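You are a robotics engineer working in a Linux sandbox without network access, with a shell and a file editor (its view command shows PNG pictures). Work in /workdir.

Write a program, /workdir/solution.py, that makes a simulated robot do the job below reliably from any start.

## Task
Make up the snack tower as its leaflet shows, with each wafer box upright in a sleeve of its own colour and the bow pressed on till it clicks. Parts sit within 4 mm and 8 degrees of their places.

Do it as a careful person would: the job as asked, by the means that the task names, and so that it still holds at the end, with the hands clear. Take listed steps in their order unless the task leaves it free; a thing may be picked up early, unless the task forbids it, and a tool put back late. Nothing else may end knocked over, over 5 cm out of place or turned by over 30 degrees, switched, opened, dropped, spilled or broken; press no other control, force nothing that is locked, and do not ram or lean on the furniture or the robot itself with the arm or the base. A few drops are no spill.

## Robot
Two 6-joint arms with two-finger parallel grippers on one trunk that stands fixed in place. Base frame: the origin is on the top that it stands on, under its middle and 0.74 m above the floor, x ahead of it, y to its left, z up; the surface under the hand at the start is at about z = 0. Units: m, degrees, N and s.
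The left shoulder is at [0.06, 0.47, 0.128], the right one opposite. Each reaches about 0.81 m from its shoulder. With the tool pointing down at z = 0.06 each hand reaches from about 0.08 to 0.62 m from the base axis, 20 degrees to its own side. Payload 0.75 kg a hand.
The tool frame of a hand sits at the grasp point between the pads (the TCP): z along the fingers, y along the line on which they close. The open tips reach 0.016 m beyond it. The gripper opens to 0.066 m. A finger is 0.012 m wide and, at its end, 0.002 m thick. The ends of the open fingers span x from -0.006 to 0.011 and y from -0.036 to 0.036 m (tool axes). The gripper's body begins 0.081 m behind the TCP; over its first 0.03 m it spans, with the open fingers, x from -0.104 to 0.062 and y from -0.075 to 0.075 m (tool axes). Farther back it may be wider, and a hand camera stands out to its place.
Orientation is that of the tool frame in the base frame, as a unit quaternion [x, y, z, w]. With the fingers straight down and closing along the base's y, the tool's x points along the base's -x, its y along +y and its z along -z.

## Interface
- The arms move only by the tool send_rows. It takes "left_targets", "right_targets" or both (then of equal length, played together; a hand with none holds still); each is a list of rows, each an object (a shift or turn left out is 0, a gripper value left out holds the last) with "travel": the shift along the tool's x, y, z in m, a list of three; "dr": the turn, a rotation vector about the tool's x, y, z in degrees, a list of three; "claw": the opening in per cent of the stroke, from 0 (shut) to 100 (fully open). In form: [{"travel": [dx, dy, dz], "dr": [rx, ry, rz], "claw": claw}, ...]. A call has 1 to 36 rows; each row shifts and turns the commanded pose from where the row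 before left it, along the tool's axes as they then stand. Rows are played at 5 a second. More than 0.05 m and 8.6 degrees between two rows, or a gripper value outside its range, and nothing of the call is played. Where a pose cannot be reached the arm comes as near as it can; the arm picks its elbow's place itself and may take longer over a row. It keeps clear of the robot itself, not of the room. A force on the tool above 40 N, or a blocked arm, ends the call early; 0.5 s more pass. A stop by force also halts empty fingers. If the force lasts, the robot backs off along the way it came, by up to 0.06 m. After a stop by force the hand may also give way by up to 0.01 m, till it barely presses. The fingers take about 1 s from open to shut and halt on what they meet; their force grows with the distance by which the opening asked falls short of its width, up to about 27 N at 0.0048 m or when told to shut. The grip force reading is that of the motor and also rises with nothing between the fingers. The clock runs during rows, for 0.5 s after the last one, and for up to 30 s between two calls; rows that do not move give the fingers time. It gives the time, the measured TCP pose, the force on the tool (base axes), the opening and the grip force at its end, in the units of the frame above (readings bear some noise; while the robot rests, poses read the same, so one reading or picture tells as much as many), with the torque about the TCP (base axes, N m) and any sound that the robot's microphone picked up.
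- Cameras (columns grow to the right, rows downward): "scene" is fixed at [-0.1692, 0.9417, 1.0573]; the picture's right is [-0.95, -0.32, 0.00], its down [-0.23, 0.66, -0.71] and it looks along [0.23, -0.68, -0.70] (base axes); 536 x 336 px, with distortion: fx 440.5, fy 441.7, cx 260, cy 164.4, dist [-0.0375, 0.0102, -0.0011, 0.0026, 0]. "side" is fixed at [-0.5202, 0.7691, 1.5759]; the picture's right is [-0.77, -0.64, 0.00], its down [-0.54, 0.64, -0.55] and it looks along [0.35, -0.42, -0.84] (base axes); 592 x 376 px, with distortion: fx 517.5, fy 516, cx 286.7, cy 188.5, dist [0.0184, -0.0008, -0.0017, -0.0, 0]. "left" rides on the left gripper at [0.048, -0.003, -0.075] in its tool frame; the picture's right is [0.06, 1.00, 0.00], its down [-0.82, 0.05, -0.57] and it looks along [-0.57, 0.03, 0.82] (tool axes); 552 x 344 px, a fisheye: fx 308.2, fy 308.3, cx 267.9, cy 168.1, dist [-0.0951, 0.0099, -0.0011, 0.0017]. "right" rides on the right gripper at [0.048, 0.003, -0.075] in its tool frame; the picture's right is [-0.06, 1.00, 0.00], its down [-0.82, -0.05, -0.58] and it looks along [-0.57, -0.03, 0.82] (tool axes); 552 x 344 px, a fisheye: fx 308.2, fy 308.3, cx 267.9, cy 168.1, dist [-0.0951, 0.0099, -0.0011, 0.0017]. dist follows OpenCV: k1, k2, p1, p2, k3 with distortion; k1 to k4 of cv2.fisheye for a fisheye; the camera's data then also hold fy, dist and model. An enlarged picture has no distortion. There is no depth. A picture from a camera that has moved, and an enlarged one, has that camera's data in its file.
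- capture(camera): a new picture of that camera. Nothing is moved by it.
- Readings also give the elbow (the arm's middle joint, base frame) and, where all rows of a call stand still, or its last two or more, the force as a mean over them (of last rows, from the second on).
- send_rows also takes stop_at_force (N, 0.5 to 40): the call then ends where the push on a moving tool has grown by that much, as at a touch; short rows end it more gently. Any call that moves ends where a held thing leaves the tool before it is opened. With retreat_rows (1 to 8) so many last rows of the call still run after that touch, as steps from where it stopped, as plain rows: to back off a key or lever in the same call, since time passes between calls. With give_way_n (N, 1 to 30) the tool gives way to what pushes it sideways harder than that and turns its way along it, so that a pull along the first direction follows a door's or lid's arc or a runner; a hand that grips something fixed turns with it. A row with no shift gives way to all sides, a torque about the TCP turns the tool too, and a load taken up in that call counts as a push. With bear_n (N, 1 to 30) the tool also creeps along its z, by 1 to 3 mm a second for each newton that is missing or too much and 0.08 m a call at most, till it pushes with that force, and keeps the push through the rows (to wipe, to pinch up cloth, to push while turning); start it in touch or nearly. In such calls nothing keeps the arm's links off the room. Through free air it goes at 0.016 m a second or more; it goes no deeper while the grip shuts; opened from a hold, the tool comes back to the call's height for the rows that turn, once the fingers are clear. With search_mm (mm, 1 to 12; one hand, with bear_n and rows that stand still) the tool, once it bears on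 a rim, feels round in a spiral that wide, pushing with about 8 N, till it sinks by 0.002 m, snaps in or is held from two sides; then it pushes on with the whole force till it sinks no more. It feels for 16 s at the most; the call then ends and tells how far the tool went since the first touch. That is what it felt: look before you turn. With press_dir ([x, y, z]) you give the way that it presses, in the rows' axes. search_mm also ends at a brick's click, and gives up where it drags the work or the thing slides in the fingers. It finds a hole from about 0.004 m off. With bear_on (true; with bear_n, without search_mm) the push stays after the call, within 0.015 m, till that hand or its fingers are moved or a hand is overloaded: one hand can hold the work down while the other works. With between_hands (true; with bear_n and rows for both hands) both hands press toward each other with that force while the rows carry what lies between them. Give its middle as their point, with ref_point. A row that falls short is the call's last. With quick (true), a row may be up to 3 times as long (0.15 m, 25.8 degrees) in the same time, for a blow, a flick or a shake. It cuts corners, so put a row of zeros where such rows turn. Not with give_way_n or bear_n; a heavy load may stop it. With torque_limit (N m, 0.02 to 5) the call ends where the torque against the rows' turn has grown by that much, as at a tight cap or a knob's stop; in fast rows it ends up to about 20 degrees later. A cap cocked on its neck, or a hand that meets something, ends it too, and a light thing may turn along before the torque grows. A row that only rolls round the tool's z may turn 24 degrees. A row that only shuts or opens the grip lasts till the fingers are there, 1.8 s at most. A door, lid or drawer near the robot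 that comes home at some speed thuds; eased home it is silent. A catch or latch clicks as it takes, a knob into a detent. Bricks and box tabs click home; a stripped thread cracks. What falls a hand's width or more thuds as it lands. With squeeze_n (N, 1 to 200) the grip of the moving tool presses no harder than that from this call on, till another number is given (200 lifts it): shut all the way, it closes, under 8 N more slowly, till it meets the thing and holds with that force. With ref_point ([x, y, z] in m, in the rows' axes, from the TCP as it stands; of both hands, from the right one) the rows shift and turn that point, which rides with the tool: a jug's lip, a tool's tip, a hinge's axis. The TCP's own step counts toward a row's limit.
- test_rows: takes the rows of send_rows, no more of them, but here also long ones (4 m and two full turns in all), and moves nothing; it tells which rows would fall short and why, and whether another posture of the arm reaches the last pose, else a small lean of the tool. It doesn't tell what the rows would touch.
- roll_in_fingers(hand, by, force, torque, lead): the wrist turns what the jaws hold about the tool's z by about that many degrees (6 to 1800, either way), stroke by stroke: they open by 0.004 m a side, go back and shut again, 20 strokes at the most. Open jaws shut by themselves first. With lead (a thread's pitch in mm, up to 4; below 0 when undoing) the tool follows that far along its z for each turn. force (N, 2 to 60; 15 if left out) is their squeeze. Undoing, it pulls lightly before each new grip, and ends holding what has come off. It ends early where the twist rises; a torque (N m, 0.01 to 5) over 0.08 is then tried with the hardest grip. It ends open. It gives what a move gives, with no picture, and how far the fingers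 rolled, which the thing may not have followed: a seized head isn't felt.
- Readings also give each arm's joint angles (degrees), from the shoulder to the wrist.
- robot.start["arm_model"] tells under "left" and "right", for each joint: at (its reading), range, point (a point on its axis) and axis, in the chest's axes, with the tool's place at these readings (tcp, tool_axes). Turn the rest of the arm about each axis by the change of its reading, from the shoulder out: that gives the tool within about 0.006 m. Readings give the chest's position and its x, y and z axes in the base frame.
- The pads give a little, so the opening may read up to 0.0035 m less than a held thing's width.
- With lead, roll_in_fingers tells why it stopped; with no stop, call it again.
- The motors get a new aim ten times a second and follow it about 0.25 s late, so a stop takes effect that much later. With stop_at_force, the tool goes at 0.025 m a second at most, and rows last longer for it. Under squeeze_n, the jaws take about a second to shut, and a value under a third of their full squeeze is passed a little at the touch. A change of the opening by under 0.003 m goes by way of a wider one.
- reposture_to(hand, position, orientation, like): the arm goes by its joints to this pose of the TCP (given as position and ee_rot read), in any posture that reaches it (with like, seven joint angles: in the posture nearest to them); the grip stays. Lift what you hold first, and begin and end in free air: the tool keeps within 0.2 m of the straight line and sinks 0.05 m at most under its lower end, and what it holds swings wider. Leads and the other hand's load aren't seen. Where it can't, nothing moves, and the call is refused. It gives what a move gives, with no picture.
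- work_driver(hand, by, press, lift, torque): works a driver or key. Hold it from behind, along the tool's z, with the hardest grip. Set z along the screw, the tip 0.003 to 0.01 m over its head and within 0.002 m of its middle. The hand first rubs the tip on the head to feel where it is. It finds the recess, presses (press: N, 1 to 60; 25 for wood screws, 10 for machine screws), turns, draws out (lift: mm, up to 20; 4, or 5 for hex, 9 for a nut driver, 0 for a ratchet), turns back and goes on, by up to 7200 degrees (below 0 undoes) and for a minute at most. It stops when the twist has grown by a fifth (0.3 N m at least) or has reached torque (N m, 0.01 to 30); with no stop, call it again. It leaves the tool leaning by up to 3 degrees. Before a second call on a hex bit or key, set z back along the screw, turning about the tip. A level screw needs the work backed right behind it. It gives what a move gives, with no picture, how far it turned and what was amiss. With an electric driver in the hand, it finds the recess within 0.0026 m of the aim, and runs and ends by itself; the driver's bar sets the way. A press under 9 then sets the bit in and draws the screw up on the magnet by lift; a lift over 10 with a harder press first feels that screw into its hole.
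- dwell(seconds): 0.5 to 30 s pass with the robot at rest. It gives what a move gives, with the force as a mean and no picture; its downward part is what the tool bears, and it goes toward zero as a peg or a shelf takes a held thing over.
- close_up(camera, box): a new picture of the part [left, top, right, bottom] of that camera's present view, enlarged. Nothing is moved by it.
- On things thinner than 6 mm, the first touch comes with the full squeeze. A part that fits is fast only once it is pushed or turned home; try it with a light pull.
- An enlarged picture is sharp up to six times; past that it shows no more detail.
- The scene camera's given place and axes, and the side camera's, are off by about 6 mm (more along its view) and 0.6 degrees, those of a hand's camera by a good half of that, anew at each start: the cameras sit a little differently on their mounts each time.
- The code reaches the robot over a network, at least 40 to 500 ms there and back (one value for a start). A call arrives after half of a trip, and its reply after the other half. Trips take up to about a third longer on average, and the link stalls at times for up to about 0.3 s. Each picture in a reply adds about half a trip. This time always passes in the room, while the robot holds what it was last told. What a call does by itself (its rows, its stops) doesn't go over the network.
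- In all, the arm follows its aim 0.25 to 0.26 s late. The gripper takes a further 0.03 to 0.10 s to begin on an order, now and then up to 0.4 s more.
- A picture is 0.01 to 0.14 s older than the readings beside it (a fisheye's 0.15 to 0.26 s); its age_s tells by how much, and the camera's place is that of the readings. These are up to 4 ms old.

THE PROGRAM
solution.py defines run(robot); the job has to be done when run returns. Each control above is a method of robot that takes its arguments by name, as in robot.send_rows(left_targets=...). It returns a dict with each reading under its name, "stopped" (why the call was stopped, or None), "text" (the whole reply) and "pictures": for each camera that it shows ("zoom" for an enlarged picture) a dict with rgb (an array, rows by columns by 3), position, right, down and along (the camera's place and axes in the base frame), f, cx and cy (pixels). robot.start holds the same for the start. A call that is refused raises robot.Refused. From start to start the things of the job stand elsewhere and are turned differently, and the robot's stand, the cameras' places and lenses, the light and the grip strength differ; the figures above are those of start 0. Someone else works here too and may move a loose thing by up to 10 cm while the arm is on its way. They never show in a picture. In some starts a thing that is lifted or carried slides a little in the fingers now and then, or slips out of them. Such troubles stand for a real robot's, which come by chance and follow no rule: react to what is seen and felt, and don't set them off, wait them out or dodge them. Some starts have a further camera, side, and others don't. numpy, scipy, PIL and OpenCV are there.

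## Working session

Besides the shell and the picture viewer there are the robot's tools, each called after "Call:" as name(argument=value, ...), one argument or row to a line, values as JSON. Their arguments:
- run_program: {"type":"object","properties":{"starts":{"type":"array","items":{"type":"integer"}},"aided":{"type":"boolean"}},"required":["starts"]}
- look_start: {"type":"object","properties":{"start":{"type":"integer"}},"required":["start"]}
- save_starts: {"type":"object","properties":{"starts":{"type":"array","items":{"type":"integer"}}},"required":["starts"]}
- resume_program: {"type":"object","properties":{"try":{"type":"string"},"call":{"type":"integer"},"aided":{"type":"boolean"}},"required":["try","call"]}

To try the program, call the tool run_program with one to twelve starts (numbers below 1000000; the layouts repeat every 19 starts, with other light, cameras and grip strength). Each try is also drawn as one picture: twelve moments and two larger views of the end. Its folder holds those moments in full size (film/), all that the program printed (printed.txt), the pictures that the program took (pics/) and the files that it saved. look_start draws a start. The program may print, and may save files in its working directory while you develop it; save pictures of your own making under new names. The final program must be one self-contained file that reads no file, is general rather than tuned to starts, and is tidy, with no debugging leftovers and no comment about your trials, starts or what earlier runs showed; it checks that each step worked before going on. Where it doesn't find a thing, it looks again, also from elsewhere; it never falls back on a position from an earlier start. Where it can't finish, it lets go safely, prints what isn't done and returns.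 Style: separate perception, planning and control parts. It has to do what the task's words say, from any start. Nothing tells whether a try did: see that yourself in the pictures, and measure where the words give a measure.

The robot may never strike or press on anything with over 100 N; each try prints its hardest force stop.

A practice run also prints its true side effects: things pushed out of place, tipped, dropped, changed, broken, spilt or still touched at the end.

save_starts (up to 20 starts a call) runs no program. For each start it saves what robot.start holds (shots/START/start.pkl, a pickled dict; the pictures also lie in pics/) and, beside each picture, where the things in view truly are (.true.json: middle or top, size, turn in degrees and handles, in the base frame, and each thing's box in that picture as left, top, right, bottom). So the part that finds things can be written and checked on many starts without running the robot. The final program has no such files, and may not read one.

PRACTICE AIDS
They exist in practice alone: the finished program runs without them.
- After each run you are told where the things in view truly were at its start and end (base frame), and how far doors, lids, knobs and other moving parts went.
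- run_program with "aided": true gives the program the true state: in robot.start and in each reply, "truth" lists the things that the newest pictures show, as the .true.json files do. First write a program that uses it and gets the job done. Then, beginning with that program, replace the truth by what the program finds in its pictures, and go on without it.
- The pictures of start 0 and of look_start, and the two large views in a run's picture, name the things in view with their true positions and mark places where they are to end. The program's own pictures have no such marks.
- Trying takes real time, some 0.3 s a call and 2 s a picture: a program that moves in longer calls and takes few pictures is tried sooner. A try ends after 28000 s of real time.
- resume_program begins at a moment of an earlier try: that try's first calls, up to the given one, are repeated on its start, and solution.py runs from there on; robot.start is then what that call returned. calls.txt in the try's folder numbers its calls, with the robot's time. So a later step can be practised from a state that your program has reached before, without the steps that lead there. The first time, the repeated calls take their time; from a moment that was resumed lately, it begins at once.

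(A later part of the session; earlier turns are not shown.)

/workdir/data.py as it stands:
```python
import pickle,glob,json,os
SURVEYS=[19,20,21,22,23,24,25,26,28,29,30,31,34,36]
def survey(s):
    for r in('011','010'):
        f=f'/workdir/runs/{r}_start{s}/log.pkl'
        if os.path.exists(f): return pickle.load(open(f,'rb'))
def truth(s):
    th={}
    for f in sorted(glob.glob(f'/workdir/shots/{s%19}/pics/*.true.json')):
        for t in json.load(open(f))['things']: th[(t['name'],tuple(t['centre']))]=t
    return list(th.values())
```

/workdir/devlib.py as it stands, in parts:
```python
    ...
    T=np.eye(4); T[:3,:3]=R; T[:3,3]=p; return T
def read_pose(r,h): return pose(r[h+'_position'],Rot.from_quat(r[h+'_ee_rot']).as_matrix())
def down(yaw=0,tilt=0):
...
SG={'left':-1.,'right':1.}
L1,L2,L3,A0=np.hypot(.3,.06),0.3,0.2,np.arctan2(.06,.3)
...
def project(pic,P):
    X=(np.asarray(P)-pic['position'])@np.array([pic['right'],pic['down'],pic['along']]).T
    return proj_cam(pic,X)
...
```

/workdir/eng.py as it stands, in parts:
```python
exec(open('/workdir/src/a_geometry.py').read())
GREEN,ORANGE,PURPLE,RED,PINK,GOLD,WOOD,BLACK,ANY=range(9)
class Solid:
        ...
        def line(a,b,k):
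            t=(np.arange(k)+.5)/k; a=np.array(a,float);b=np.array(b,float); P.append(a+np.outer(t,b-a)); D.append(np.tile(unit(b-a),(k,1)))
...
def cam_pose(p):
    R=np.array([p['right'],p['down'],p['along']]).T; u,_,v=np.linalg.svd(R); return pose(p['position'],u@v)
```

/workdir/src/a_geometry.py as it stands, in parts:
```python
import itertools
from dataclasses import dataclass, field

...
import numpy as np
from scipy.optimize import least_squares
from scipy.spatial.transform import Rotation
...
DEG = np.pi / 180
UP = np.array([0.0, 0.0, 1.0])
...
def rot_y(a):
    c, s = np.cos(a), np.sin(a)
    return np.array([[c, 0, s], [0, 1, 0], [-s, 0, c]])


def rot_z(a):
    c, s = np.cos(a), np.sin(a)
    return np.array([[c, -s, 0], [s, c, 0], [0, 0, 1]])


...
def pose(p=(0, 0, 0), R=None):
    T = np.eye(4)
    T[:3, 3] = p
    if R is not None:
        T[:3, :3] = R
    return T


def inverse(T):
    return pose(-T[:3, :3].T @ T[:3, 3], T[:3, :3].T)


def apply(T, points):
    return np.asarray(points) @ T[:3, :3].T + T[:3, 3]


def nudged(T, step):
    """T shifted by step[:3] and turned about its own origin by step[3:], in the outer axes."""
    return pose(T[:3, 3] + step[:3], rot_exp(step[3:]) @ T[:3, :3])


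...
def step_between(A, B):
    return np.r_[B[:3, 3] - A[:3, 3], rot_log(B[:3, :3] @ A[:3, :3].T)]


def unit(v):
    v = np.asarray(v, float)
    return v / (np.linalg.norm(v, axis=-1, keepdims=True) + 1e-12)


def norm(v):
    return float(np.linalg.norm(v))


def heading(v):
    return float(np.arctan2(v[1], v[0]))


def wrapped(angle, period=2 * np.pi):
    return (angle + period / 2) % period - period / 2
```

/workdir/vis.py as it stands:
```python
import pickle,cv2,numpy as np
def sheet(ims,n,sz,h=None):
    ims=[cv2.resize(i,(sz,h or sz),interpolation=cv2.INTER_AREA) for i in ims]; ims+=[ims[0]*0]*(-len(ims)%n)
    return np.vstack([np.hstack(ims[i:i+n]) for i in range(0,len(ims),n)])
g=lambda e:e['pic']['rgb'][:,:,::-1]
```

View /workdir/v/m.png

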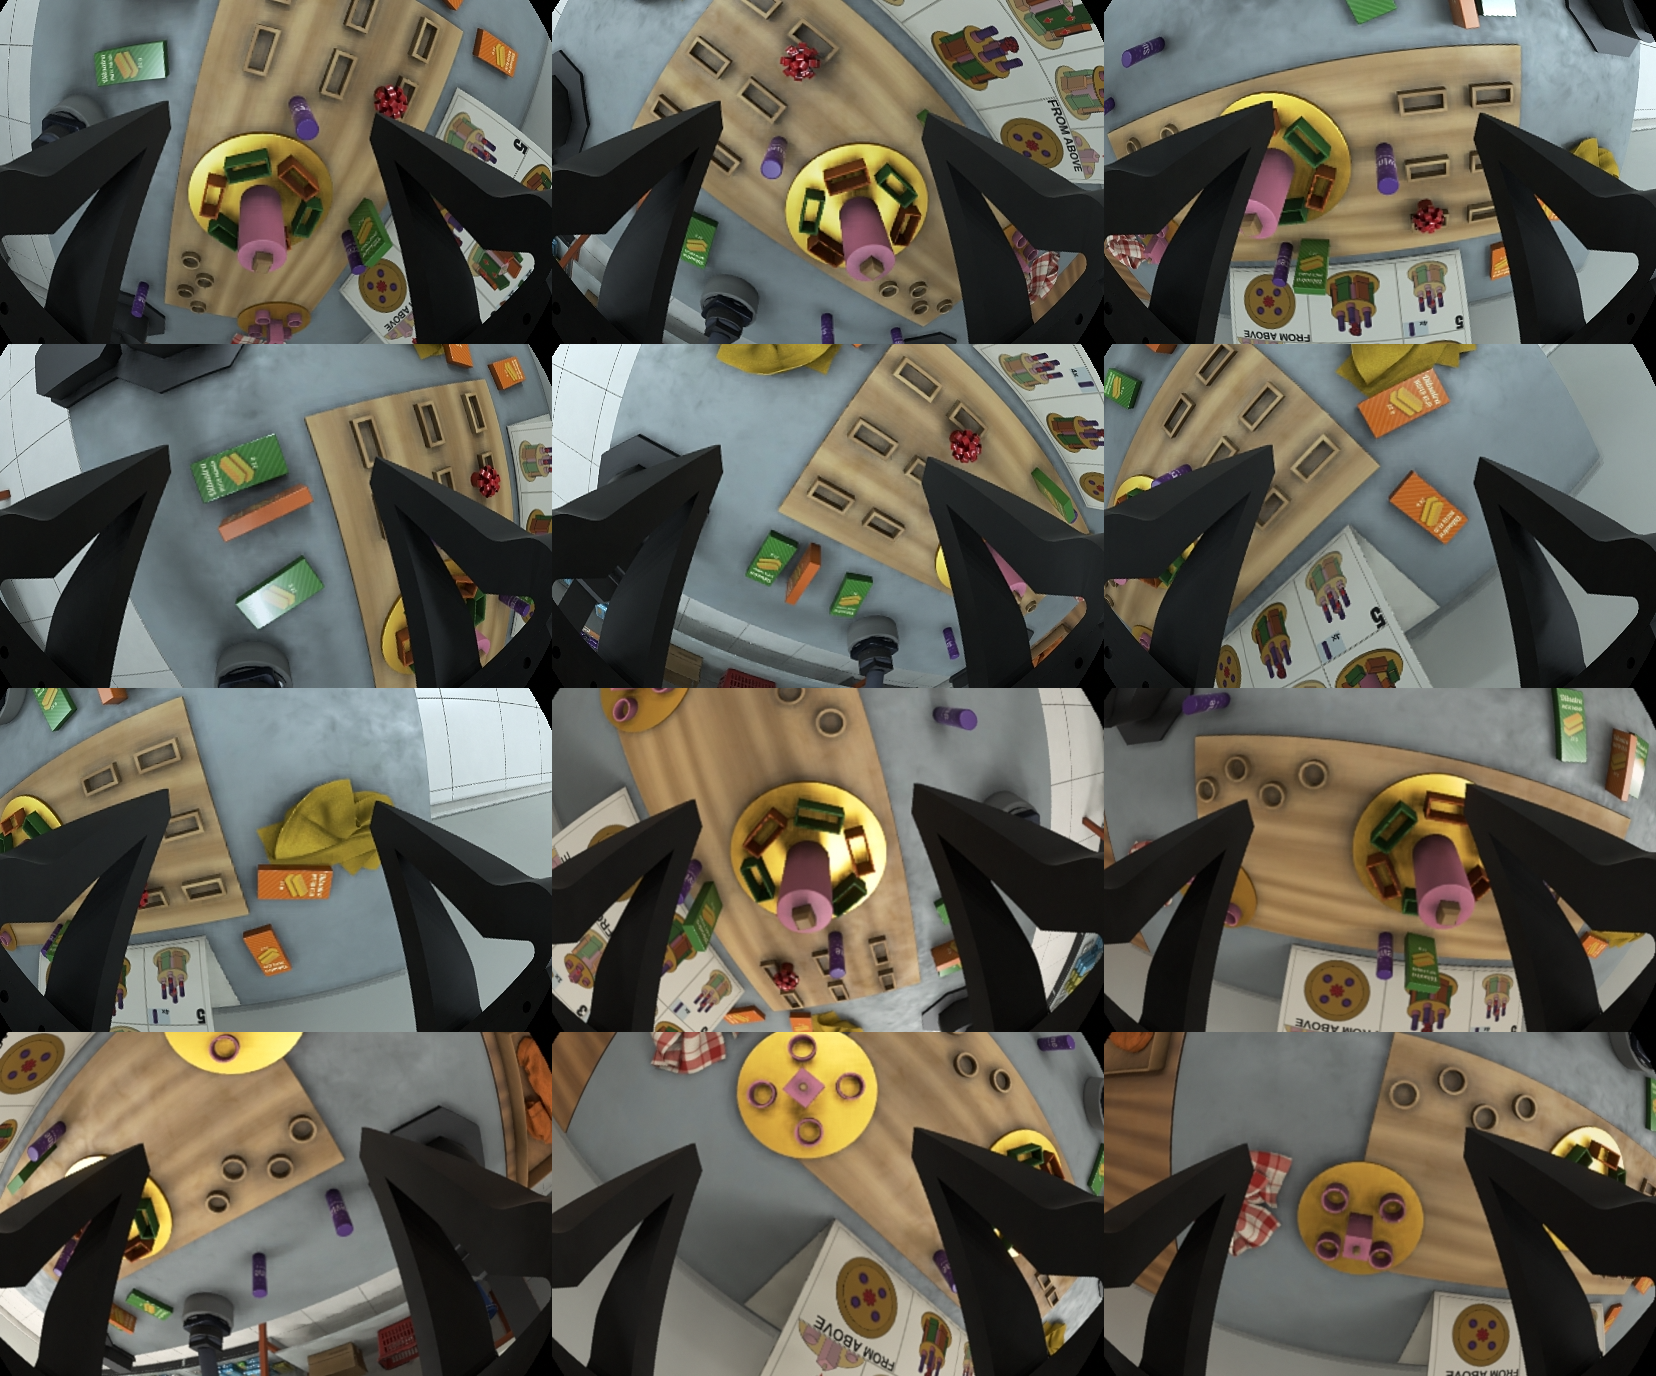

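```bash
cd /workdir; export OMP_NUM_THREADS=1 OPENBLAS_NUM_THREADS=1; python3 - <<'EOF'
from data import *; from vis import *; from devlib import *
np.set_printoptions(linewidth=200,suppress=True,precision=2)
ims=[];M=[]
for s in SURVEYS:
    log,mv=survey(s); ims+= [g(log[0]),g(log[11])]; M+=[(s,)+m for m in mv]
cv2.imwrite('v/m.png',sheet(ims[:24],4,414,258))
A=np.array([m[2] for m in M]);B=np.array([m[3] for m in M]);Q=np.array([m[4] for m in M]);S=np.array([m[0]*2+(m[1]=='left') for m in M])
sg=np.array([[SG[m[1]],1,1,SG[m[1]],1,SG[m[1]]] for m in M])
lead=np.degrees(B-Q)*sg; d=np.sign(B-A)*sg; big=np.abs(B-A)>np.radians(3)
B=B*sg
re=L1*np.sin(B[:,1]+A0); rw=L2*np.sin(B[:,1]+B[:,2])
for j in range(6):
    k=big[:,j]; X=np.c_[np.ones(len(B)),re,rw,d[:,j],d[:,j]*re,d[:,j]*rw][k] if j in(1,) else np.c_[np.ones(len(B)),rw,d[:,j]][k] if j==2 else np.c_[np.ones(len(B)),d[:,j]][k]
    c=np.linalg.lstsq(X,lead[k,j],rcond=None)[0]; r=lead[k,j]-X@c; print(j,k.sum(),c,r.std().round(2))
    if j<5:
      print('   per arm sag',np.array([np.linalg.lstsq(np.c_[np.ones((S[k]==a).sum()),d[k,j][S[k]==a]],r[S[k]==a],rcond=None)[0] for a in np.unique(S)[:12]]).T.round(2).tolist())
EOF
```

```text
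0 180 [-0.02  0.17] 0.26
   per arm sag [[-0.13, 0.09, -0.13, -0.01, 0.06, 0.01, -0.07, 0.05, 0.0, -0.11, 0.04, -0.02], [-0.03, -0.02, -0.03, -0.1, 0.03, 0.06, -0.08, 0.17, 0.01, -0.2, 0.03, 0.02]]
1 236 [-2.11 -3.92  4.56  2.06  2.3  -4.06] 0.2
   per arm sag [[-0.06, 0.04, -0.07, -0.1, 0.03, 0.11, 0.07, 0.13, 0.01, -0.03, -0.03, -0.03], [-0.1, -0.02, 0.01, -0.02, -0.02, -0.09, -0.05, 0.08, 0.0, 0.05, 0.01, -0.12]]
2 208 [ 0.05 -1.27  0.51] 0.31
   per arm sag [[0.04, 0.01, 0.1, 0.06, 0.13, -0.16, 0.06, -0.18, -0.01, 0.06, 0.07, -0.02], [-0.02, 0.02, -0.19, -0.12, 0.13, -0.02, 0.15, 0.1, -0.19, -0.01, 0.08, -0.01]]
3 168 [0.01 0.19] 0.11
   per arm sag [[0.02, -0.02, 0.03, 0.05, -0.1, -0.04, 0.07, 0.04, 0.07, -0.06, -0.01, -0.01], [0.02, 0.04, -0.04, 0.03, 0.01, 0.0, -0.07, -0.05, -0.04, 0.05, -0.0, -0.0]]
4 177 [-0.03  0.24] 0.22
   per arm sag [[0.03, -0.05, 0.04, -0.06, -0.09, 0.04, -0.16, -0.09, -0.04, -0.13, -0.07, 0.1], [0.08, -0.09, -0.15, -0.21, 0.12, 0.11, 0.08, -0.01, -0.03, -0.14, 0.07, -0.11]]
5 236 [-0.02  0.24] 0.28
```

View /workdir/v/m.png

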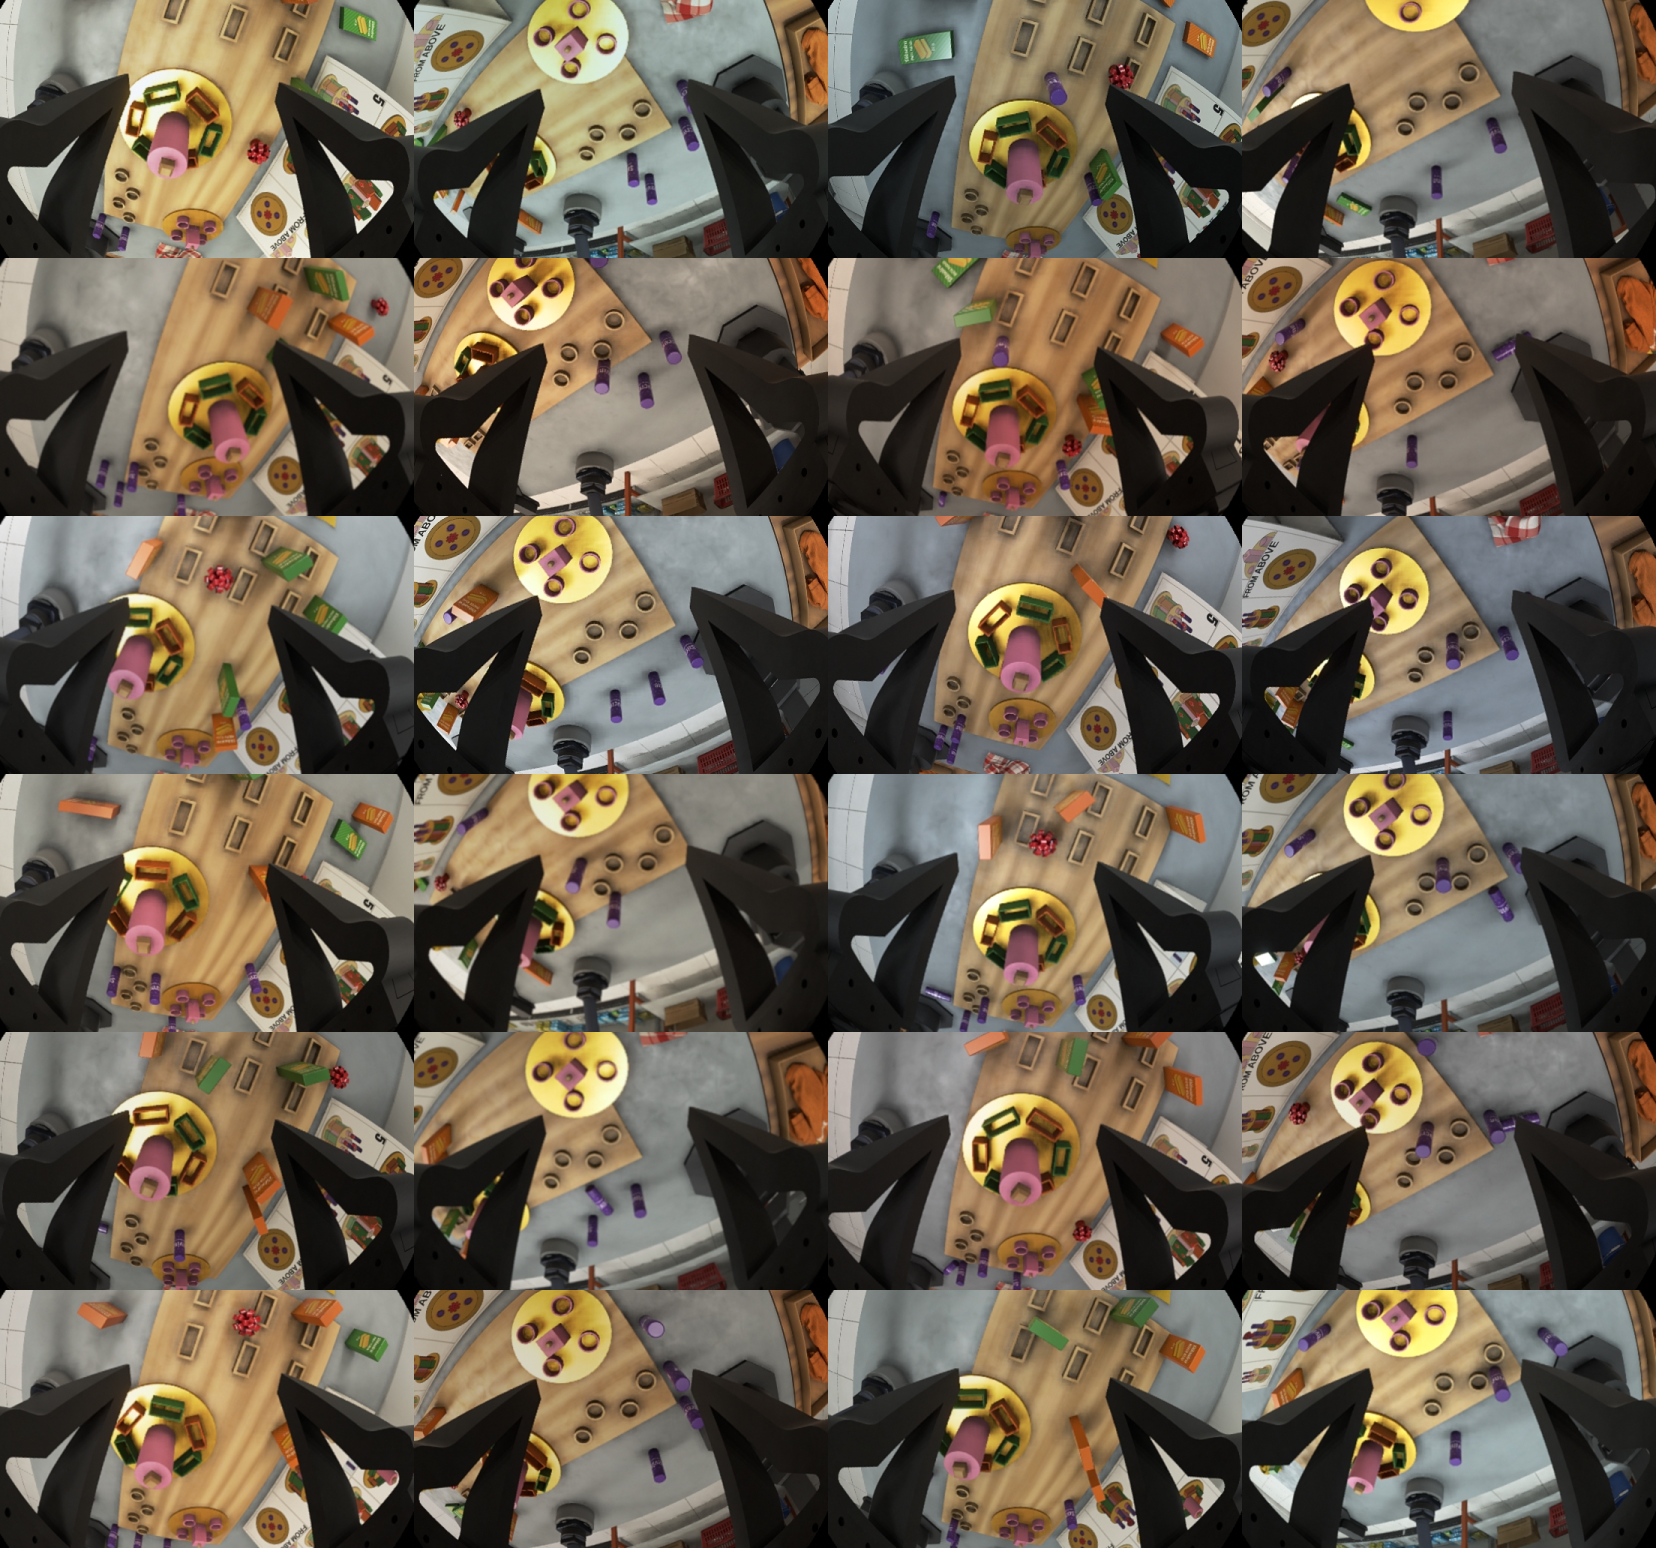

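```bash
cd /workdir; export OMP_NUM_THREADS=1 OPENBLAS_NUM_THREADS=1; python3 - <<'EOF'
from data import *; from vis import *; from devlib import *
from eng import cam_pose,inverse,apply
L=pickle.load(open('runs/007_start7/log.pkl','rb'))
ims=[]
for e in L:
    if e['tag']=='fingers_full' and e['cam']=='left':
        p=e['pic']; T=read_pose(e['read'],'left'); h=e['read']['left_gripper_width']/2; print(h)
        im=cv2.resize(np.ascontiguousarray((255*(g(e)/255.)**.6).astype(np.uint8)),None,fx=1.5,fy=1.5,interpolation=cv2.INTER_CUBIC)
        for sg in(1,-1):
            pts=np.array([[-28,0,-45],[-6,0,16],[6,0,16],[6,2,16],[12,12,-3],[20,20,-25],[26,24,-45]])*1e-3+[0,h,0]; pts[:,1]*=sg
            for a,b in zip(pts,pts[1:]):
                u=project(p,apply(T,np.linspace(a,b,8))); cv2.polylines(im,[((u+.5)*1.5-.5).round().astype(np.int32)],False,(0,255,255),1); cv2.circle(im,tuple(((u[0]+.5)*1.5-.5).round().astype(int)),3,(0,0,255),-1)
        ims.append(im)
cv2.imwrite('v/m.png',sheet(ims[:4],2,828,516))
EOF
```

```text
0.033
0.0219
0.0109
5e-05
```

View /workdir/v/m.png

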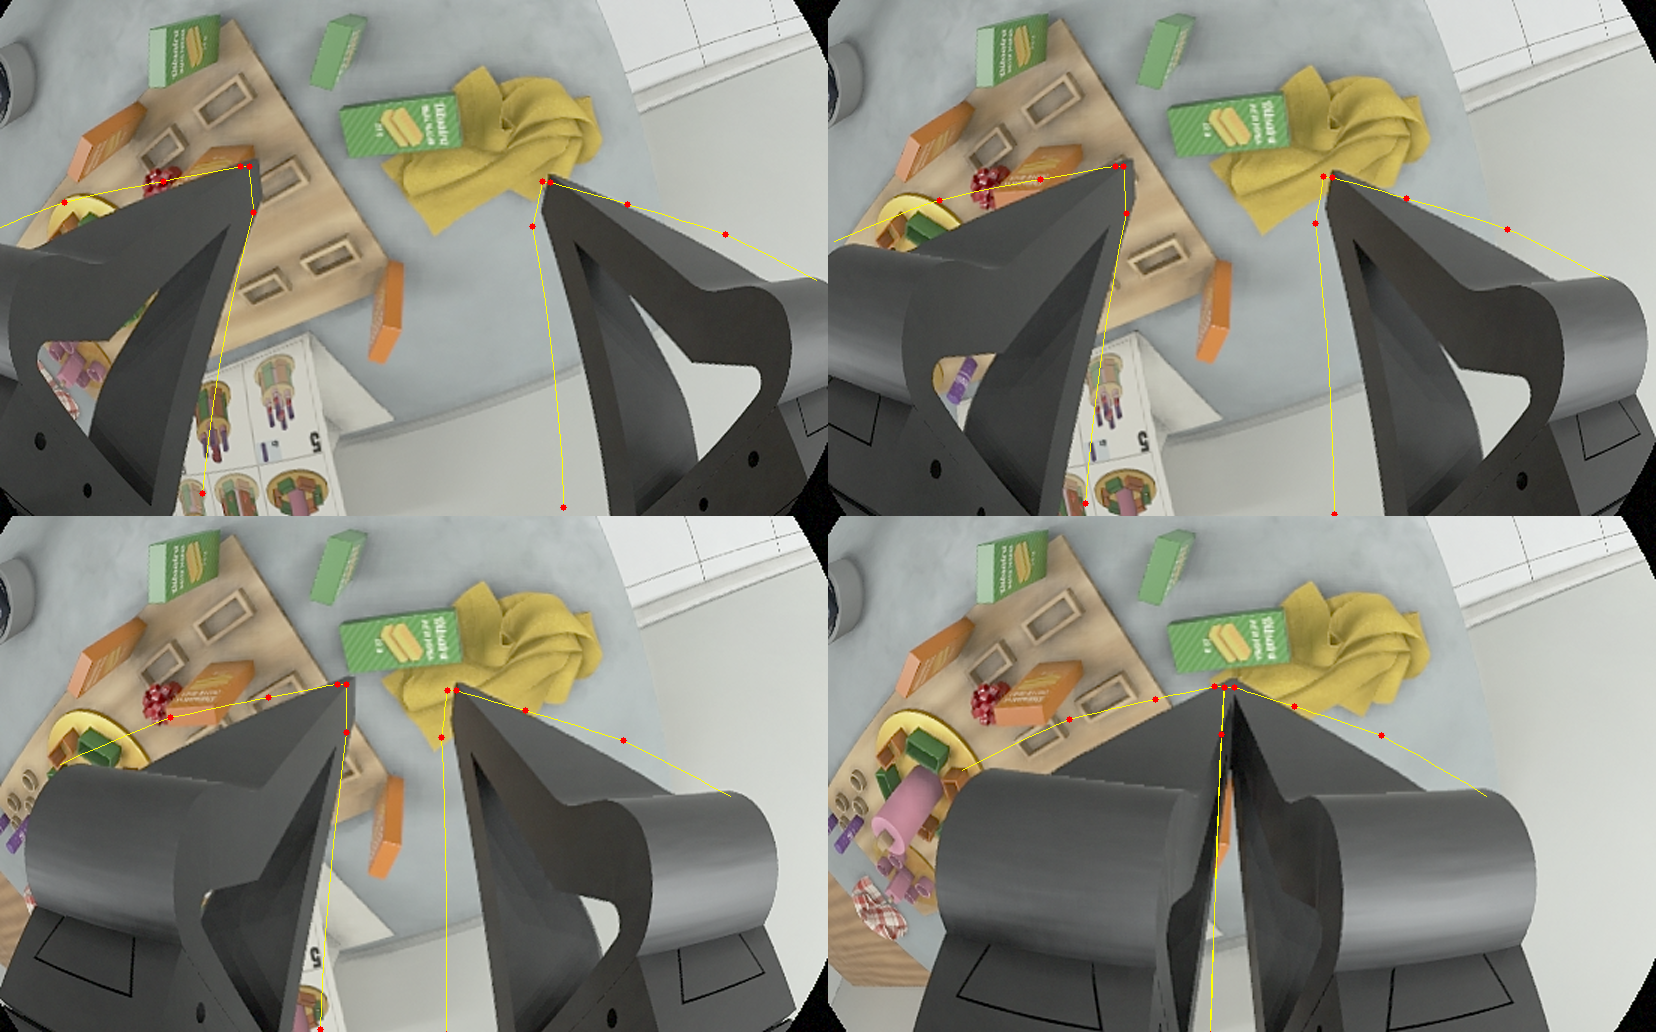

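```bash
cd /workdir; cat > src/b_kit.py <<'EOF'


# ======================================================================
# Models: the parts of the kit
# ======================================================================

GREEN, ORANGE, PURPLE, RED, PINK, GOLD, WOOD, BLACK, GREY, ANY = range(10)


@dataclass
class Solid:
    """A block or a cylinder of one colour; with a wall it is an open sleeve or ring."""

    colour: int
    frame: np.ndarray
    half: np.ndarray
    round: bool = False
    wall: float = 0.0

    def moved(self, T):
        return replace(self, frame=T @ self.frame)

    def hit(self, eye, rays):
        """How far each ray runs before it meets the solid (inf where it misses)."""
        origin, rays = apply(inverse(self.frame), eye), rays @ self.frame[:3, :3] + 1e-12
        middle, spread = -origin[2] / rays[:, 2], self.half[2] / np.abs(rays[:, 2])
        enter, leave = self._crossing(origin, rays, self.half)
        enter, leave = np.maximum(enter, middle - spread), np.minimum(leave, middle + spread)
        if self.wall:
            hole_enter, hole_leave = self._crossing(origin, rays, self.half - self.wall)
            enter = np.where((hole_enter < enter) & (enter < hole_leave), hole_leave, enter)
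        return np.where((0 < enter) & (enter < leave), enter, np.inf)

    def _crossing(self, origin, rays, half):
        if self.round:
            a, b = (rays[:, :2] ** 2).sum(1), rays[:, :2] @ origin[:2]
            square = b * b - a * (origin[:2] @ origin[:2] - half[0] ** 2)
            root = np.sign(square) * np.sqrt(np.abs(square))
            return (-b - root) / a, (-b + root) / a
        middle, spread = -origin[:2] / rays[:, :2], half[:2] / np.abs(rays[:, :2])
        return (middle - spread).max(1), (middle + spread).min(1)

    def distance(self, points):
        """Signed distance of points from the solid, its hole taken as filled."""
        local = np.abs(apply(inverse(self.frame), points))
        if self.round:
            local = np.stack([np.hypot(local[..., 0], local[..., 1]), 0 * local[..., 1], local[..., 2]], -1)
        excess = local - self.half * [1, 1e3 if self.round else 1, 1]
        return np.linalg.norm(np.maximum(excess, 0), axis=-1) + np.minimum(excess.max(-1), 0)

    def edges(self, eye):
        """Points along the edges and the outline as seen from the eye, with the edges' directions."""
        x, y, z = self.half
        levels = [(0, z), (0, -z)] + ([(self.wall, z)] if self.wall else [])
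        if self.round:
            origin = apply(inverse(self.frame), eye)
            turn = np.arccos(min(0.9, x / (np.hypot(*origin[:2]) + 1e-9)))
            uprights = [(x * np.cos(a), x * np.sin(a)) for a in heading(origin) + np.array([-turn, turn])]
            pieces = [circle(x - inset, level) for inset, level in levels]
        else:
            signs = np.array([(1, 1), (-1, 1), (-1, -1), (1, -1), (1, 1)])
            uprights = signs[:4] * (x, y)
            pieces = [segment([*a * (x - inset, y - inset), level], [*b * (x - inset, y - inset), level])
                      for inset, level in levels for a, b in zip(signs, signs[1:])]
        pieces += [segment([*at, -z], [*at, z]) for at in uprights]
        points, directions = joined(pieces)
        return apply(self.frame, points), directions @ self.frame[:3, :3].T

    def patches(self):
        """Points spread over the outer faces, each with its outward normal scaled by its area."""
        spacing = np.sqrt(np.prod(np.sort(self.half)[1:])) / 2.6
        ticks = [spread_over(h, spacing) for h in self.half]
        pieces = []
        for axis, sign in itertools.product([2] if self.round else range(3), (-1, 1)):
            face = grid(*[[sign * self.half[i]] if i == axis else ticks[i] for i in range(3)])
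            area = 4 * self.half.prod() / self.half[axis] / len(face)
            if self.round:
                face = face[np.hypot(face[:, 0], face[:, 1]) < self.half[0]]
            if axis < 2 or not self.wall:
                pieces.append((face, np.tile(sign * area * np.eye(3)[axis], (len(face), 1))))
        if self.round:
            angle, height = grid(np.arange(12) * 30 * DEG, ticks[2]).T
            outward = np.c_[np.cos(angle), np.sin(angle), 0 * angle]
            area = 4 * np.pi * self.half[0] * self.half[2] / len(angle)
            pieces.append((outward * self.half[0] + np.outer(height, UP), outward * area))
        points, normals = joined(pieces)
        return apply(self.frame, points), normals @ self.frame[:3, :3].T


def block(colour, size, bottom, top, at=(0, 0), yaw=0.0, wall=0.0):
    half = np.array([*size, top - bottom]) / 2
    return Solid(colour, pose([*at, (bottom + top) / 2], rot_z(yaw)), half, False, wall)


def cylinder(colour, diameter, bottom, top, at=(0, 0), wall=0.0):
    return replace(block(colour, (diameter, diameter), bottom, top, at, wall=wall), round=True)


def cast(solids, eye, rays):
    """Distance and colour of what each ray meets first."""
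    distances = np.array([solid.hit(eye, rays) for solid in solids])
    colours = np.array([solid.colour for solid in solids])[distances.argmin(0)]
    nearest = distances.min(0)
    return nearest, np.where(np.isfinite(nearest), colours, ANY)


class Shape:
    """A rigid body made of solids; `marks` are those whose colour gives it away."""

    def __init__(self, name, solids, marks=None):
        self.name, self.solids = name, solids
        self.colour = solids[0].colour
        self.bottom = min(s.frame[2, 3] - s.half[2] for s in solids)
        self.top = max(s.frame[2, 3] + s.half[2] for s in solids)
        patches = [(*s.patches(), s.colour) for s in marks or solids]
        self.points, self.normals, self.colours = joined([(p, n, np.full(len(p), c)) for p, n, c in patches])

    def at(self, T):
        return [solid.moved(T) for solid in self.solids]


def around(radius, angle):
    return radius * np.cos(angle), radius * np.sin(angle)


BOARD_TOP = 0.009
DISC = 0.006
SLEEVE_TOP = 0.030
POST_TOP = 0.108
SLEEVES = [block((ORANGE, GREEN)[k % 2], (0.024, 0.0525), DISC, SLEEVE_TOP, around(0.064, a), a, 0.002)
           for k, a in enumerate((30 + 60 * np.arange(6)) * DEG)]
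POST = cylinder(PINK, 0.054, DISC, POST_TOP)
BASE = Shape("tower base", [cylinder(GOLD, 0.196, 0, DISC), POST, *SLEEVES], [POST, *SLEEVES])
PEG = Shape("peg", [block(WOOD, (0.0196, 0.0196), POST_TOP, 0.119)])

RINGS = [cylinder(PINK, 0.03, DISC, 0.024, around(0.047, a), 0.002) for a in (45 + 90 * np.arange(4)) * DEG]
TIER_POST = block(PINK, (0.03, 0.03), DISC, 0.056)
TIER = Shape("upper tier", [cylinder(GOLD, 0.156, 0, DISC), TIER_POST, *RINGS, cylinder(WOOD, 0.008, 0.056, 0.073)],
             [TIER_POST, *RINGS])

GREEN_BOX = Shape("green box", [block(GREEN, (0.016, 0.044), -0.0475, 0.0475)])
ORANGE_BOX = Shape("orange box", [block(ORANGE, (0.016, 0.044), -0.0475, 0.0475)])
TUBE = Shape("tube", [cylinder(PURPLE, 0.022, -0.038, 0.038)])
EOF
python3 - <<'EOF'
s=open('/workdir/src/a_geometry.py').read()
s=s.replace("from dataclasses import dataclass, field","from dataclasses import dataclass, replace").replace("from scipy.optimize","from scipy import ndimage\nfrom scipy.optimize")
s+='''

def grid(*axes):
    return np.stack(np.meshgrid(*axes, indexing="ij"), -1).reshape(-1, len(axes))


def spread_over(half, spacing):
    """Middles of equal cells that cover -half to half."""
    count = max(2, round(2 * half / spacing))
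    return half * ((2 * np.arange(count) + 1) / count - 1)


def joined(pieces):
    return [np.concatenate(column) for column in zip(*pieces)]


def segment(a, b):
    """Sample points along a straight line, with its direction at each."""
    a, b = np.array(a, float), np.array(b, float)
    count = int(np.clip(norm(b - a) / 0.004, 1, 16))
    return a + np.outer((np.arange(count) + 0.5) / count, b - a), np.tile(unit(b - a), (count, 1))


def circle(radius, height):
    """Sample points along a level circle, with its direction at each."""
    a = np.linspace(0, 2 * np.pi, int(np.clip(radius / 0.0007, 12, 72)), endpoint=False)
    return np.c_[radius * np.cos(a), radius * np.sin(a), 0 * a + height], np.c_[-np.sin(a), np.cos(a), 0 * a]
'''
open('/workdir/src/a_geometry.py','w').write(s)
EOF
cat > src/c_robot.py <<'EOF'


# ======================================================================
# Models: the robot
# ======================================================================

SIDES = {"left": 1, "right": -1}
UPPER_ARM, FOREARM, HAND = np.hypot(0.3, 0.06), 0.3, 0.2
ELBOW_BEND = np.arctan2(0.06, 0.3)
LOWEST = np.radians([-170, -100, 22, -170, 12, -170])
HIGHEST = np.radians([170, 66, 172, 170, 122, 170])
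STROKE = 0.066

# Outline of one finger as its hand's camera sees it, from the inner base round the tip (y from the pad).
FINGER_OUTLINE = np.array([[-28, 3, -45], [-6, 0, 16], [6, 0.5, 16], [15, 17, -25], [24, 30, -38],
                           [22, 34, -62], [-20, 34, -66], [-28, 3, -60]]) / 1000


def shoulder(side):
    return np.array([0.06, 0.47 * SIDES[side], 0.128])


def arm_points(side, q):
    """Elbow, wrist and tool orientation at the joint angles q."""
    turned = rot_z(q[0])
    forearm = turned @ rot_y(q[1] + q[2])
    elbow = shoulder(side) + turned @ rot_y(q[1] + ELBOW_BEND)[:, 2] * UPPER_ARM
    return elbow, elbow + forearm[:, 2] * FOREARM, forearm @ rot_z(q[3]) @ rot_y(q[4]) @ rot_z(q[5])


def tool_pose(side, q):
    _, wrist, R = arm_points(side, q)
    return pose(wrist + R[:, 2] * HAND, R)


def joints_for(side, T):
    """Joint angles for a tool pose, elbow up; a pose out of reach gives the stretched arm."""
    wrist = T[:3, 3] - T[:3, 2] * HAND - shoulder(side)
    bend = np.arccos(np.clip((wrist @ wrist - UPPER_ARM ** 2 - FOREARM ** 2) / (2 * UPPER_ARM * FOREARM), -1, 1))
    lean = (np.arctan2(np.hypot(*wrist[:2]), wrist[2])
            - np.arctan2(FOREARM * np.sin(bend), UPPER_ARM + FOREARM * np.cos(bend)))
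    M = (rot_z(heading(wrist)) @ rot_y(lean + bend)).T @ T[:3, :3]
    return np.array([heading(wrist), lean - ELBOW_BEND, bend + ELBOW_BEND, np.arctan2(M[1, 2], M[0, 2]),
                     np.arccos(np.clip(M[2, 2], -1, 1)), np.arctan2(M[2, 1], -M[2, 0])])


def within_limits(q):
    return bool(np.all((LOWEST < q) & (q < HIGHEST)))


def pointing_down(yaw=0.0, tilt=0.0):
    """Fingers down and the camera looking along yaw; a negative tilt swings the fingertips that way."""
    return rot_z(yaw) @ np.diag([-1.0, 1.0, -1.0]) @ rot_y(tilt)


def finger_outlines(opening):
    return [(FINGER_OUTLINE + [0, opening / 2, 0]) * [1, sign, 1] for sign in (1, -1)]
EOF
cat > src/d_vision.py <<'EOF'


# ======================================================================
# Perception: pictures, colours and fitting shapes to them
# ======================================================================

# Hue (degrees) and saturation of each colour, once the table top is balanced to grey.
COLOUR_RANGES = {
    GREEN: ((70, 170), (0.20, 2)),
    ORANGE: ((8, 28), (0.55, 2)),
    PURPLE: ((245, 300), (0.20, 2)),
    RED: ((338, 368), (0.60, 2)),
    PINK: ((305, 362), (0.22, 0.66)),
    GOLD: ((37, 66), (0.55, 2)),
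    WOOD: ((26, 48), (0.28, 0.64)),
    GREY: ((-180, 540), (-1, 0.17)),
}


def band(value, low, high, softness):
    return np.clip(np.minimum(value - low, high - value) / softness + 0.5, 0, 1)


def colour_shares(rgb):
    """For each pixel, how well it matches each colour (0 to 1)."""
    hue, saturation, value = cv2.split(cv2.cvtColor(rgb, cv2.COLOR_RGB2HSV))
    shares = np.zeros((*hue.shape, ANY + 1), np.float32)
    lit = band(value * saturation, 0.035, 2, 0.03)
    for colour, ((low, high), saturations) in COLOUR_RANGES.items():
        middle = (low + high) / 2
        match = band(wrapped(hue - middle, 360) + middle, low, high, 4) * band(saturation, *saturations, 0.1)
        shares[..., colour] = match * (band(value, 0.25, 2, 0.1) if colour == GREY else lit)
    shares[..., BLACK] = band(value, -1, 0.33, 0.15) * band(value * saturation, -1, 0.07, 0.04)
    return shares


def white_balance(pictures):
    """Channel gains that turn the colourless parts of the pictures grey."""
    pixels = np.concatenate([p["rgb"][::4, ::4].reshape(-1, 3) for p in pictures]).astype(np.float32)
    pixels = pixels[(pixels.max(1) > 90) & (pixels.max(1) < 235)]
    gains = np.ones(3, np.float32)
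    for limit in (0.3, 0.2, 0.15):
        balanced = pixels * gains
        grey = pixels[np.ptp(balanced, axis=1) < limit * balanced.max(1)]
        gains = 1 / np.median(grey / grey.mean(1, keepdims=True), axis=0)
    return gains


def camera_pose(picture):
    u, _, vt = np.linalg.svd(np.array([picture["right"], picture["down"], picture["along"]]).T)
    return pose(picture["position"], u @ vt)


class View:
    """A hand camera's picture with its pose; what the fingers cover counts as not seen."""

    def __init__(self, picture, gains, tool, mount, opening):
        self.picture, self.f = picture, picture["f"]
        self.tool, self.pose = tool, tool @ mount
        raw = picture["rgb"]
        rgb = cv2.GaussianBlur(np.clip(raw * gains / 255, 0, 1).astype(np.float32), (0, 0), 0.6)
        self.lab = cv2.cvtColor(rgb, cv2.COLOR_RGB2Lab)
        self.shares = colour_shares(rgb)
        self.glare = ndimage.binary_opening(raw.min(2) > 205, iterations=2)
        covered = np.uint8(ndimage.binary_opening(raw.max(2) < 4, iterations=3))
        for outline in finger_outlines(opening) if opening is not None else []:
            points = np.concatenate([np.linspace(a, b, 8) for a, b in zip(outline, np.roll(outline, 1, 0))])
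            cv2.fillPoly(covered, [self.project(apply(tool, points)).round().astype(np.int32)], 1)
        self.seen = cv2.dilate(covered, np.ones((7, 7), np.uint8)) == 0
        self.seen[[0, 1, -2, -1]] = self.seen[:, [0, 1, -2, -1]] = False

    @property
    def eye(self):
        return self.pose[:3, 3]

    def project(self, points):
        return self.pixels(apply(inverse(self.pose), points))

    def pixels(self, local):
        """Pixel coordinates of points given in the camera's own axes."""
        p = self.picture
        x, y, z = local[..., 0], local[..., 1], local[..., 2]
        if p.get("model") == "fisheye":
            radius = np.sqrt(x * x + y * y) + 1e-9
            angle = np.arctan2(radius, z)
            square, (k1, k2, k3, k4) = np.minimum(angle * angle, 2), p["dist"]
            scale = angle * (1 + square * (k1 + square * (k2 + square * (k3 + square * k4)))) / radius
        else:
            scale = 1 / np.maximum(z, 1e-3)
        return np.stack([p["f"] * scale * x + p["cx"], p.get("fy", p["f"]) * scale * y + p["cy"]], -1)

    def index(self, pixels):
        """Rows and columns of the nearest pixels; points outside land on the unseen border."""
        height, width = self.seen.shape
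        return (np.clip(pixels[..., 1] + 0.5, 0, height - 1).astype(np.intp),
                np.clip(pixels[..., 0] + 0.5, 0, width - 1).astype(np.intp))


@dataclass
class Fit:
    pose: np.ndarray
    quality: float
    samples: int
    information: np.ndarray


def shape_edges(shape, others=()):
    """A source of edges for fit_edges: those of a shape that show past itself and other solids."""
    def edges(view, T):
        solids = shape.at(T)
        points, directions = joined([solid.edges(view.eye) for solid in solids])
        distance, rays = np.linalg.norm(points - view.eye, axis=1), unit(points - view.eye)
        aside = unit(np.cross(rays, directions)) * 1.5 / view.f
        depth, colours = cast(solids + list(others), view.eye, np.concatenate([rays, rays - aside, rays + aside]))
        shows = depth[:len(rays)] > distance - 0.0006
        return points[shows], directions[shows], colours.reshape(3, -1)[1:].T[shows]
    return edges


def finger_edges(opening):
    """A source of edges for fit_edges: the straight sides and the tips of both fingers."""
    def edges(view, T):
        pieces = []
        for outline, colours in zip(finger_outlines(opening), ([ANY, BLACK], [BLACK, ANY])):
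            points, directions = joined([segment(a, b) for a, b in zip(outline[:3], outline[1:4])])
            pieces.append((apply(T, points), directions @ T[:3, :3].T, np.tile(colours, (len(points), 1))))
        return joined(pieces)
    return edges


def trace_edges(view, points, directions, colours, origin, span):
    """Searches across each model edge for picture edges with the right colours on both sides.

    Gives their offsets (pixels), their strengths, and how a pose step about origin shifts the model edge.
    """
    distance = np.linalg.norm(points - view.eye, axis=1, keepdims=True)
    across = unit(np.cross(points - view.eye, directions))
    at = view.project(points)
    step = view.project(points + across * distance / view.f) - at
    ticks = np.arange(-span - 2, span + 2.1, 0.5)
    path = (at[:, None] + ticks[:, None] * step[:, None]).astype(np.float32)
    rows, columns = view.index(path)
    profile = cv2.remap(view.lab, path[..., 0], path[..., 1], cv2.INTER_LINEAR)
    slope = np.linalg.norm(profile[:, 2:] - profile[:, :-2], axis=2)
    before, peak, after = slope[:, 2:-4], slope[:, 3:-3], slope[:, 4:-2]
    offsets = ticks[4:-4] + 0.25 * np.clip((before - after) / np.minimum(before - 2 * peak + after, -1e-6), -1, 1)
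    strength = (peak >= before) * (peak > after) * peak ** 2 / (peak ** 2 + 2.5 ** 2)
    for side, window in enumerate((np.s_[:, :-8], np.s_[:, 8:])):
        own, other = colours[:, side, None], colours[:, 1 - side, None]
        pixel = rows[window], columns[window]
        foreign = 1 - 0.85 * view.shares[(*pixel, other)]
        strength *= view.seen[pixel] * np.where((own == ANY) | (own == GOLD), foreign,
                                                0.25 + 0.75 * view.shares[(*pixel, own)])
    shows = view.seen[view.index(at)]
    jacobian = np.c_[across, np.cross(points - origin, across)] * view.f / distance
    return offsets[shows], strength[shows], jacobian[shows], (colours[:, 0] != colours[:, 1])[shows]


def fit_edges(edges, T, views, spread, spans=(8, 4, 2), prior=None):
    """Refines a pose till the model's edges lie on the pictures' edges.

    spread is the doubt about the prior pose (T if none is given): three shifts and three turns.
    """
    prior, stiffness = T if prior is None else prior, np.diag(1 / np.square(spread))
    for span in spans:
        sources = [(view, *edges(view, T)) for view in views]
        traces = [trace_edges(*source, T[:3, 3], span) for source in sources if len(source[1])]
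        if not sum(len(trace[0]) for trace in traces):
            return Fit(T, 0.0, 0, stiffness)
        offsets, strength, jacobian, telling = joined(traces)
        step, away = np.zeros(6), step_between(prior, T)
        for width in np.geomspace(span / 2, max(0.6, span / 6), 7):
            misses = offsets - (jacobian @ step)[:, None]
            votes = strength * np.exp(-0.5 * (misses / width) ** 2)
            total = votes.sum(1) + 0.08
            information = jacobian.T @ (jacobian * (votes.sum(1) / total)[:, None]) / max(1.0, width) ** 2
            pull = jacobian.T @ ((votes * misses).sum(1) / total) / max(1.0, width) ** 2
            step += np.linalg.solve(information + stiffness, pull - stiffness @ (away + step))
        T = nudged(T, step)
    support = (strength * np.exp(-0.5 * (offsets - (jacobian @ step)[:, None]) ** 2)).max(1)
    return Fit(T, float(support[telling].sum() / (telling.sum() + 1)), int(telling.sum()), information + stiffness)


def doubt(shift, turn, height=None, tilt=None):
    """A spread for fit_edges from metres and degrees; height and tilt may be known better than the rest."""
    tilt = turn if tilt is None else tilt
    return np.array([shift, shift, shift if height is None else height, tilt * DEG, tilt * DEG, turn * DEG])
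EOF
cat > dev.py <<'EOF'
import glob,pickle,time,sys
for f in sorted(glob.glob('/workdir/src/[a-y]_*.py')): exec(compile(open(f).read(),f,'exec'))
from data import *
from vis import sheet
np.set_printoptions(linewidth=200,suppress=True,precision=2)
def rpose(r,h): return pose(r[h+'_position'],Rotation.from_quat(r[h+'_ee_rot']).as_matrix())
def draw(view,srcs,sc=1.5,im=None,col=(255,255,0)):
    if im is None: im=cv2.resize(np.ascontiguousarray(view.picture['rgb'][:,:,::-1]),None,fx=sc,fy=sc,interpolation=cv2.INTER_CUBIC)
    for e,T in srcs:
        P,D,_=e(view,T)
        if not len(P): continue
        k=view.seen[view.index(view.project(P))]; P=P[k];D=D[k]
        for a,b in zip(view.project(P-D*9e-4),view.project(P+D*9e-4)): cv2.line(im,tuple((((a+.5)*sc-.5)*16).astype(int)),tuple((((b+.5)*sc-.5)*16).astype(int)),col,1,cv2.LINE_AA,4)
    return im
MM=np.r_[[1e3]*3,[1/DEG]*3]
EOF
cat > fingerfit.py <<'EOF'
from dev import *
import dev
sets=[]
for s in SURVEYS:
    log,_=survey(s)
    for h in('left','right'):
        es=[e for e in log if e['cam']==h]; G=white_balance([e['pic'] for e in es]); M=inverse(rpose(es[0]['read'],h))@camera_pose(es[0]['pic'])
        sets.append([(View(e['pic'],G,np.eye(4),M,None),.066) for e in es[::2]])
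for s in(7,17):
    L=pickle.load(open(f'runs/007_start{s}/log.pkl','rb'))
    for h in('left','right'):
        es=[e for e in L if e['tag']=='fingers_full' and e['cam']==h]
        if not es: continue
        G=white_balance([e['pic'] for e in es]); M=inverse(rpose(es[0]['read'],h))@camera_pose(es[0]['pic'])
        sets.append([(View(e['pic'],G,np.eye(4),M,None),e['read'][h+'_gripper_width']) for e in es[:3]])
op={id(v):o for S in sets for v,o in S}
src=lambda v,T:finger_edges(op[id(v)])(v,T)
F=[np.eye(4)]*len(sets); free=[(0,0),(0,1),(1,1),(1,2),(2,1),(2,2),(3,0),(3,1)]
free=[(0,0),(0,1),(1,0),(1,1),(2,0),(2,1),(3,0),(3,1)]
spread=doubt(.004,.4)
for it in range(8):
    A=np.eye(len(free))/.01**2; b=np.zeros(len(free)); Q=[]
    for i,S in enumerate(sets):
        f=fit_edges(src,F[i],[v for v,_ in S],spread,spans=(24,12,6,3) if it<2 else (6,3),prior=np.eye(4)); F[i]=f.pose; Q.append(f.quality)
        J=[];r=[];w=[]
        for v,o in S:
            P,D,C=src(v,F[i]); off,st,jac,_=trace_edges(v,P,D,C,F[i][:3,3],12 if it<3 else 4); sh=v.seen[v.index(v.project(P))]
            vt=st*np.exp(-.5*(off/(6 if it<3 else 1.5))**2); k=vt.argmax(1); n=np.arange(len(k)); cols=[]
            for a in free:
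                dev.FINGER_OUTLINE[a]+=1e-7; P2=src(v,F[i])[0]; dev.FINGER_OUTLINE[a]-=1e-7; cols.append((((P2-P)/1e-7)[sh]*jac[:,:3]).sum(1))
            J.append(np.c_[np.array(cols).T,jac]); r.append(off[n,k]); w.append(vt[n,k]*(1 if i<28 else 3))
        J=np.vstack(J);r=np.hstack(r);w=np.hstack(w); H=J.T@(J*w[:,None]); g=J.T@(w*r); n=len(free); K0=np.diag(1/spread**2)*4
        H[n:,n:]+=K0; g[n:]-=K0@step_between(np.eye(4),F[i]); K=H[:n,n:]@np.linalg.inv(H[n:,n:]); A+=H[:n,:n]-K@H[n:,:n]; b+=g[:n]-K@g[n:]
    x=np.linalg.solve(A,b)
    for a,d in zip(free,x): dev.FINGER_OUTLINE[a]+=d
    E=np.array([step_between(np.eye(4),f) for f in F])*MM
    print((dev.FINGER_OUTLINE[:4]*1e3).round(2).tolist(),np.mean(Q).round(2),np.min(Q).round(2),E.mean(0),E.std(0))
cv2.imwrite('v/m.png',sheet([draw(sets[i][j][0],[(src,F[i])]) for i,j in((0,0),(5,1),(28,1),(28,2))],2,828,516))
EOF
export OMP_NUM_THREADS=1 OPENBLAS_NUM_THREADS=1; time python3 fingerfit.py
```

```text
Traceback (most recent call last):
  File "/workdir/fingerfit.py", line 7, in <module>
    es=[e for e in log if e['cam']==h]; G=white_balance([e['pic'] for e in es]); M=inverse(rpose(es[0]['read'],h))@camera_pose(es[0]['pic'])
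                                                                                           ~~~~~^^^^^^^^^^^^^^^^^
  File "/workdir/dev.py", line 6, in rpose
    def rpose(r,h): return pose(r[h+'_position'],Rotation.from_quat(r[h+'_ee_rot']).as_matrix())
                                ~^^^^^^^^^^^^^^^
KeyError: 'left_position'

real	0m1.601s
user	0m1.046s
sys	0m0.244s
```

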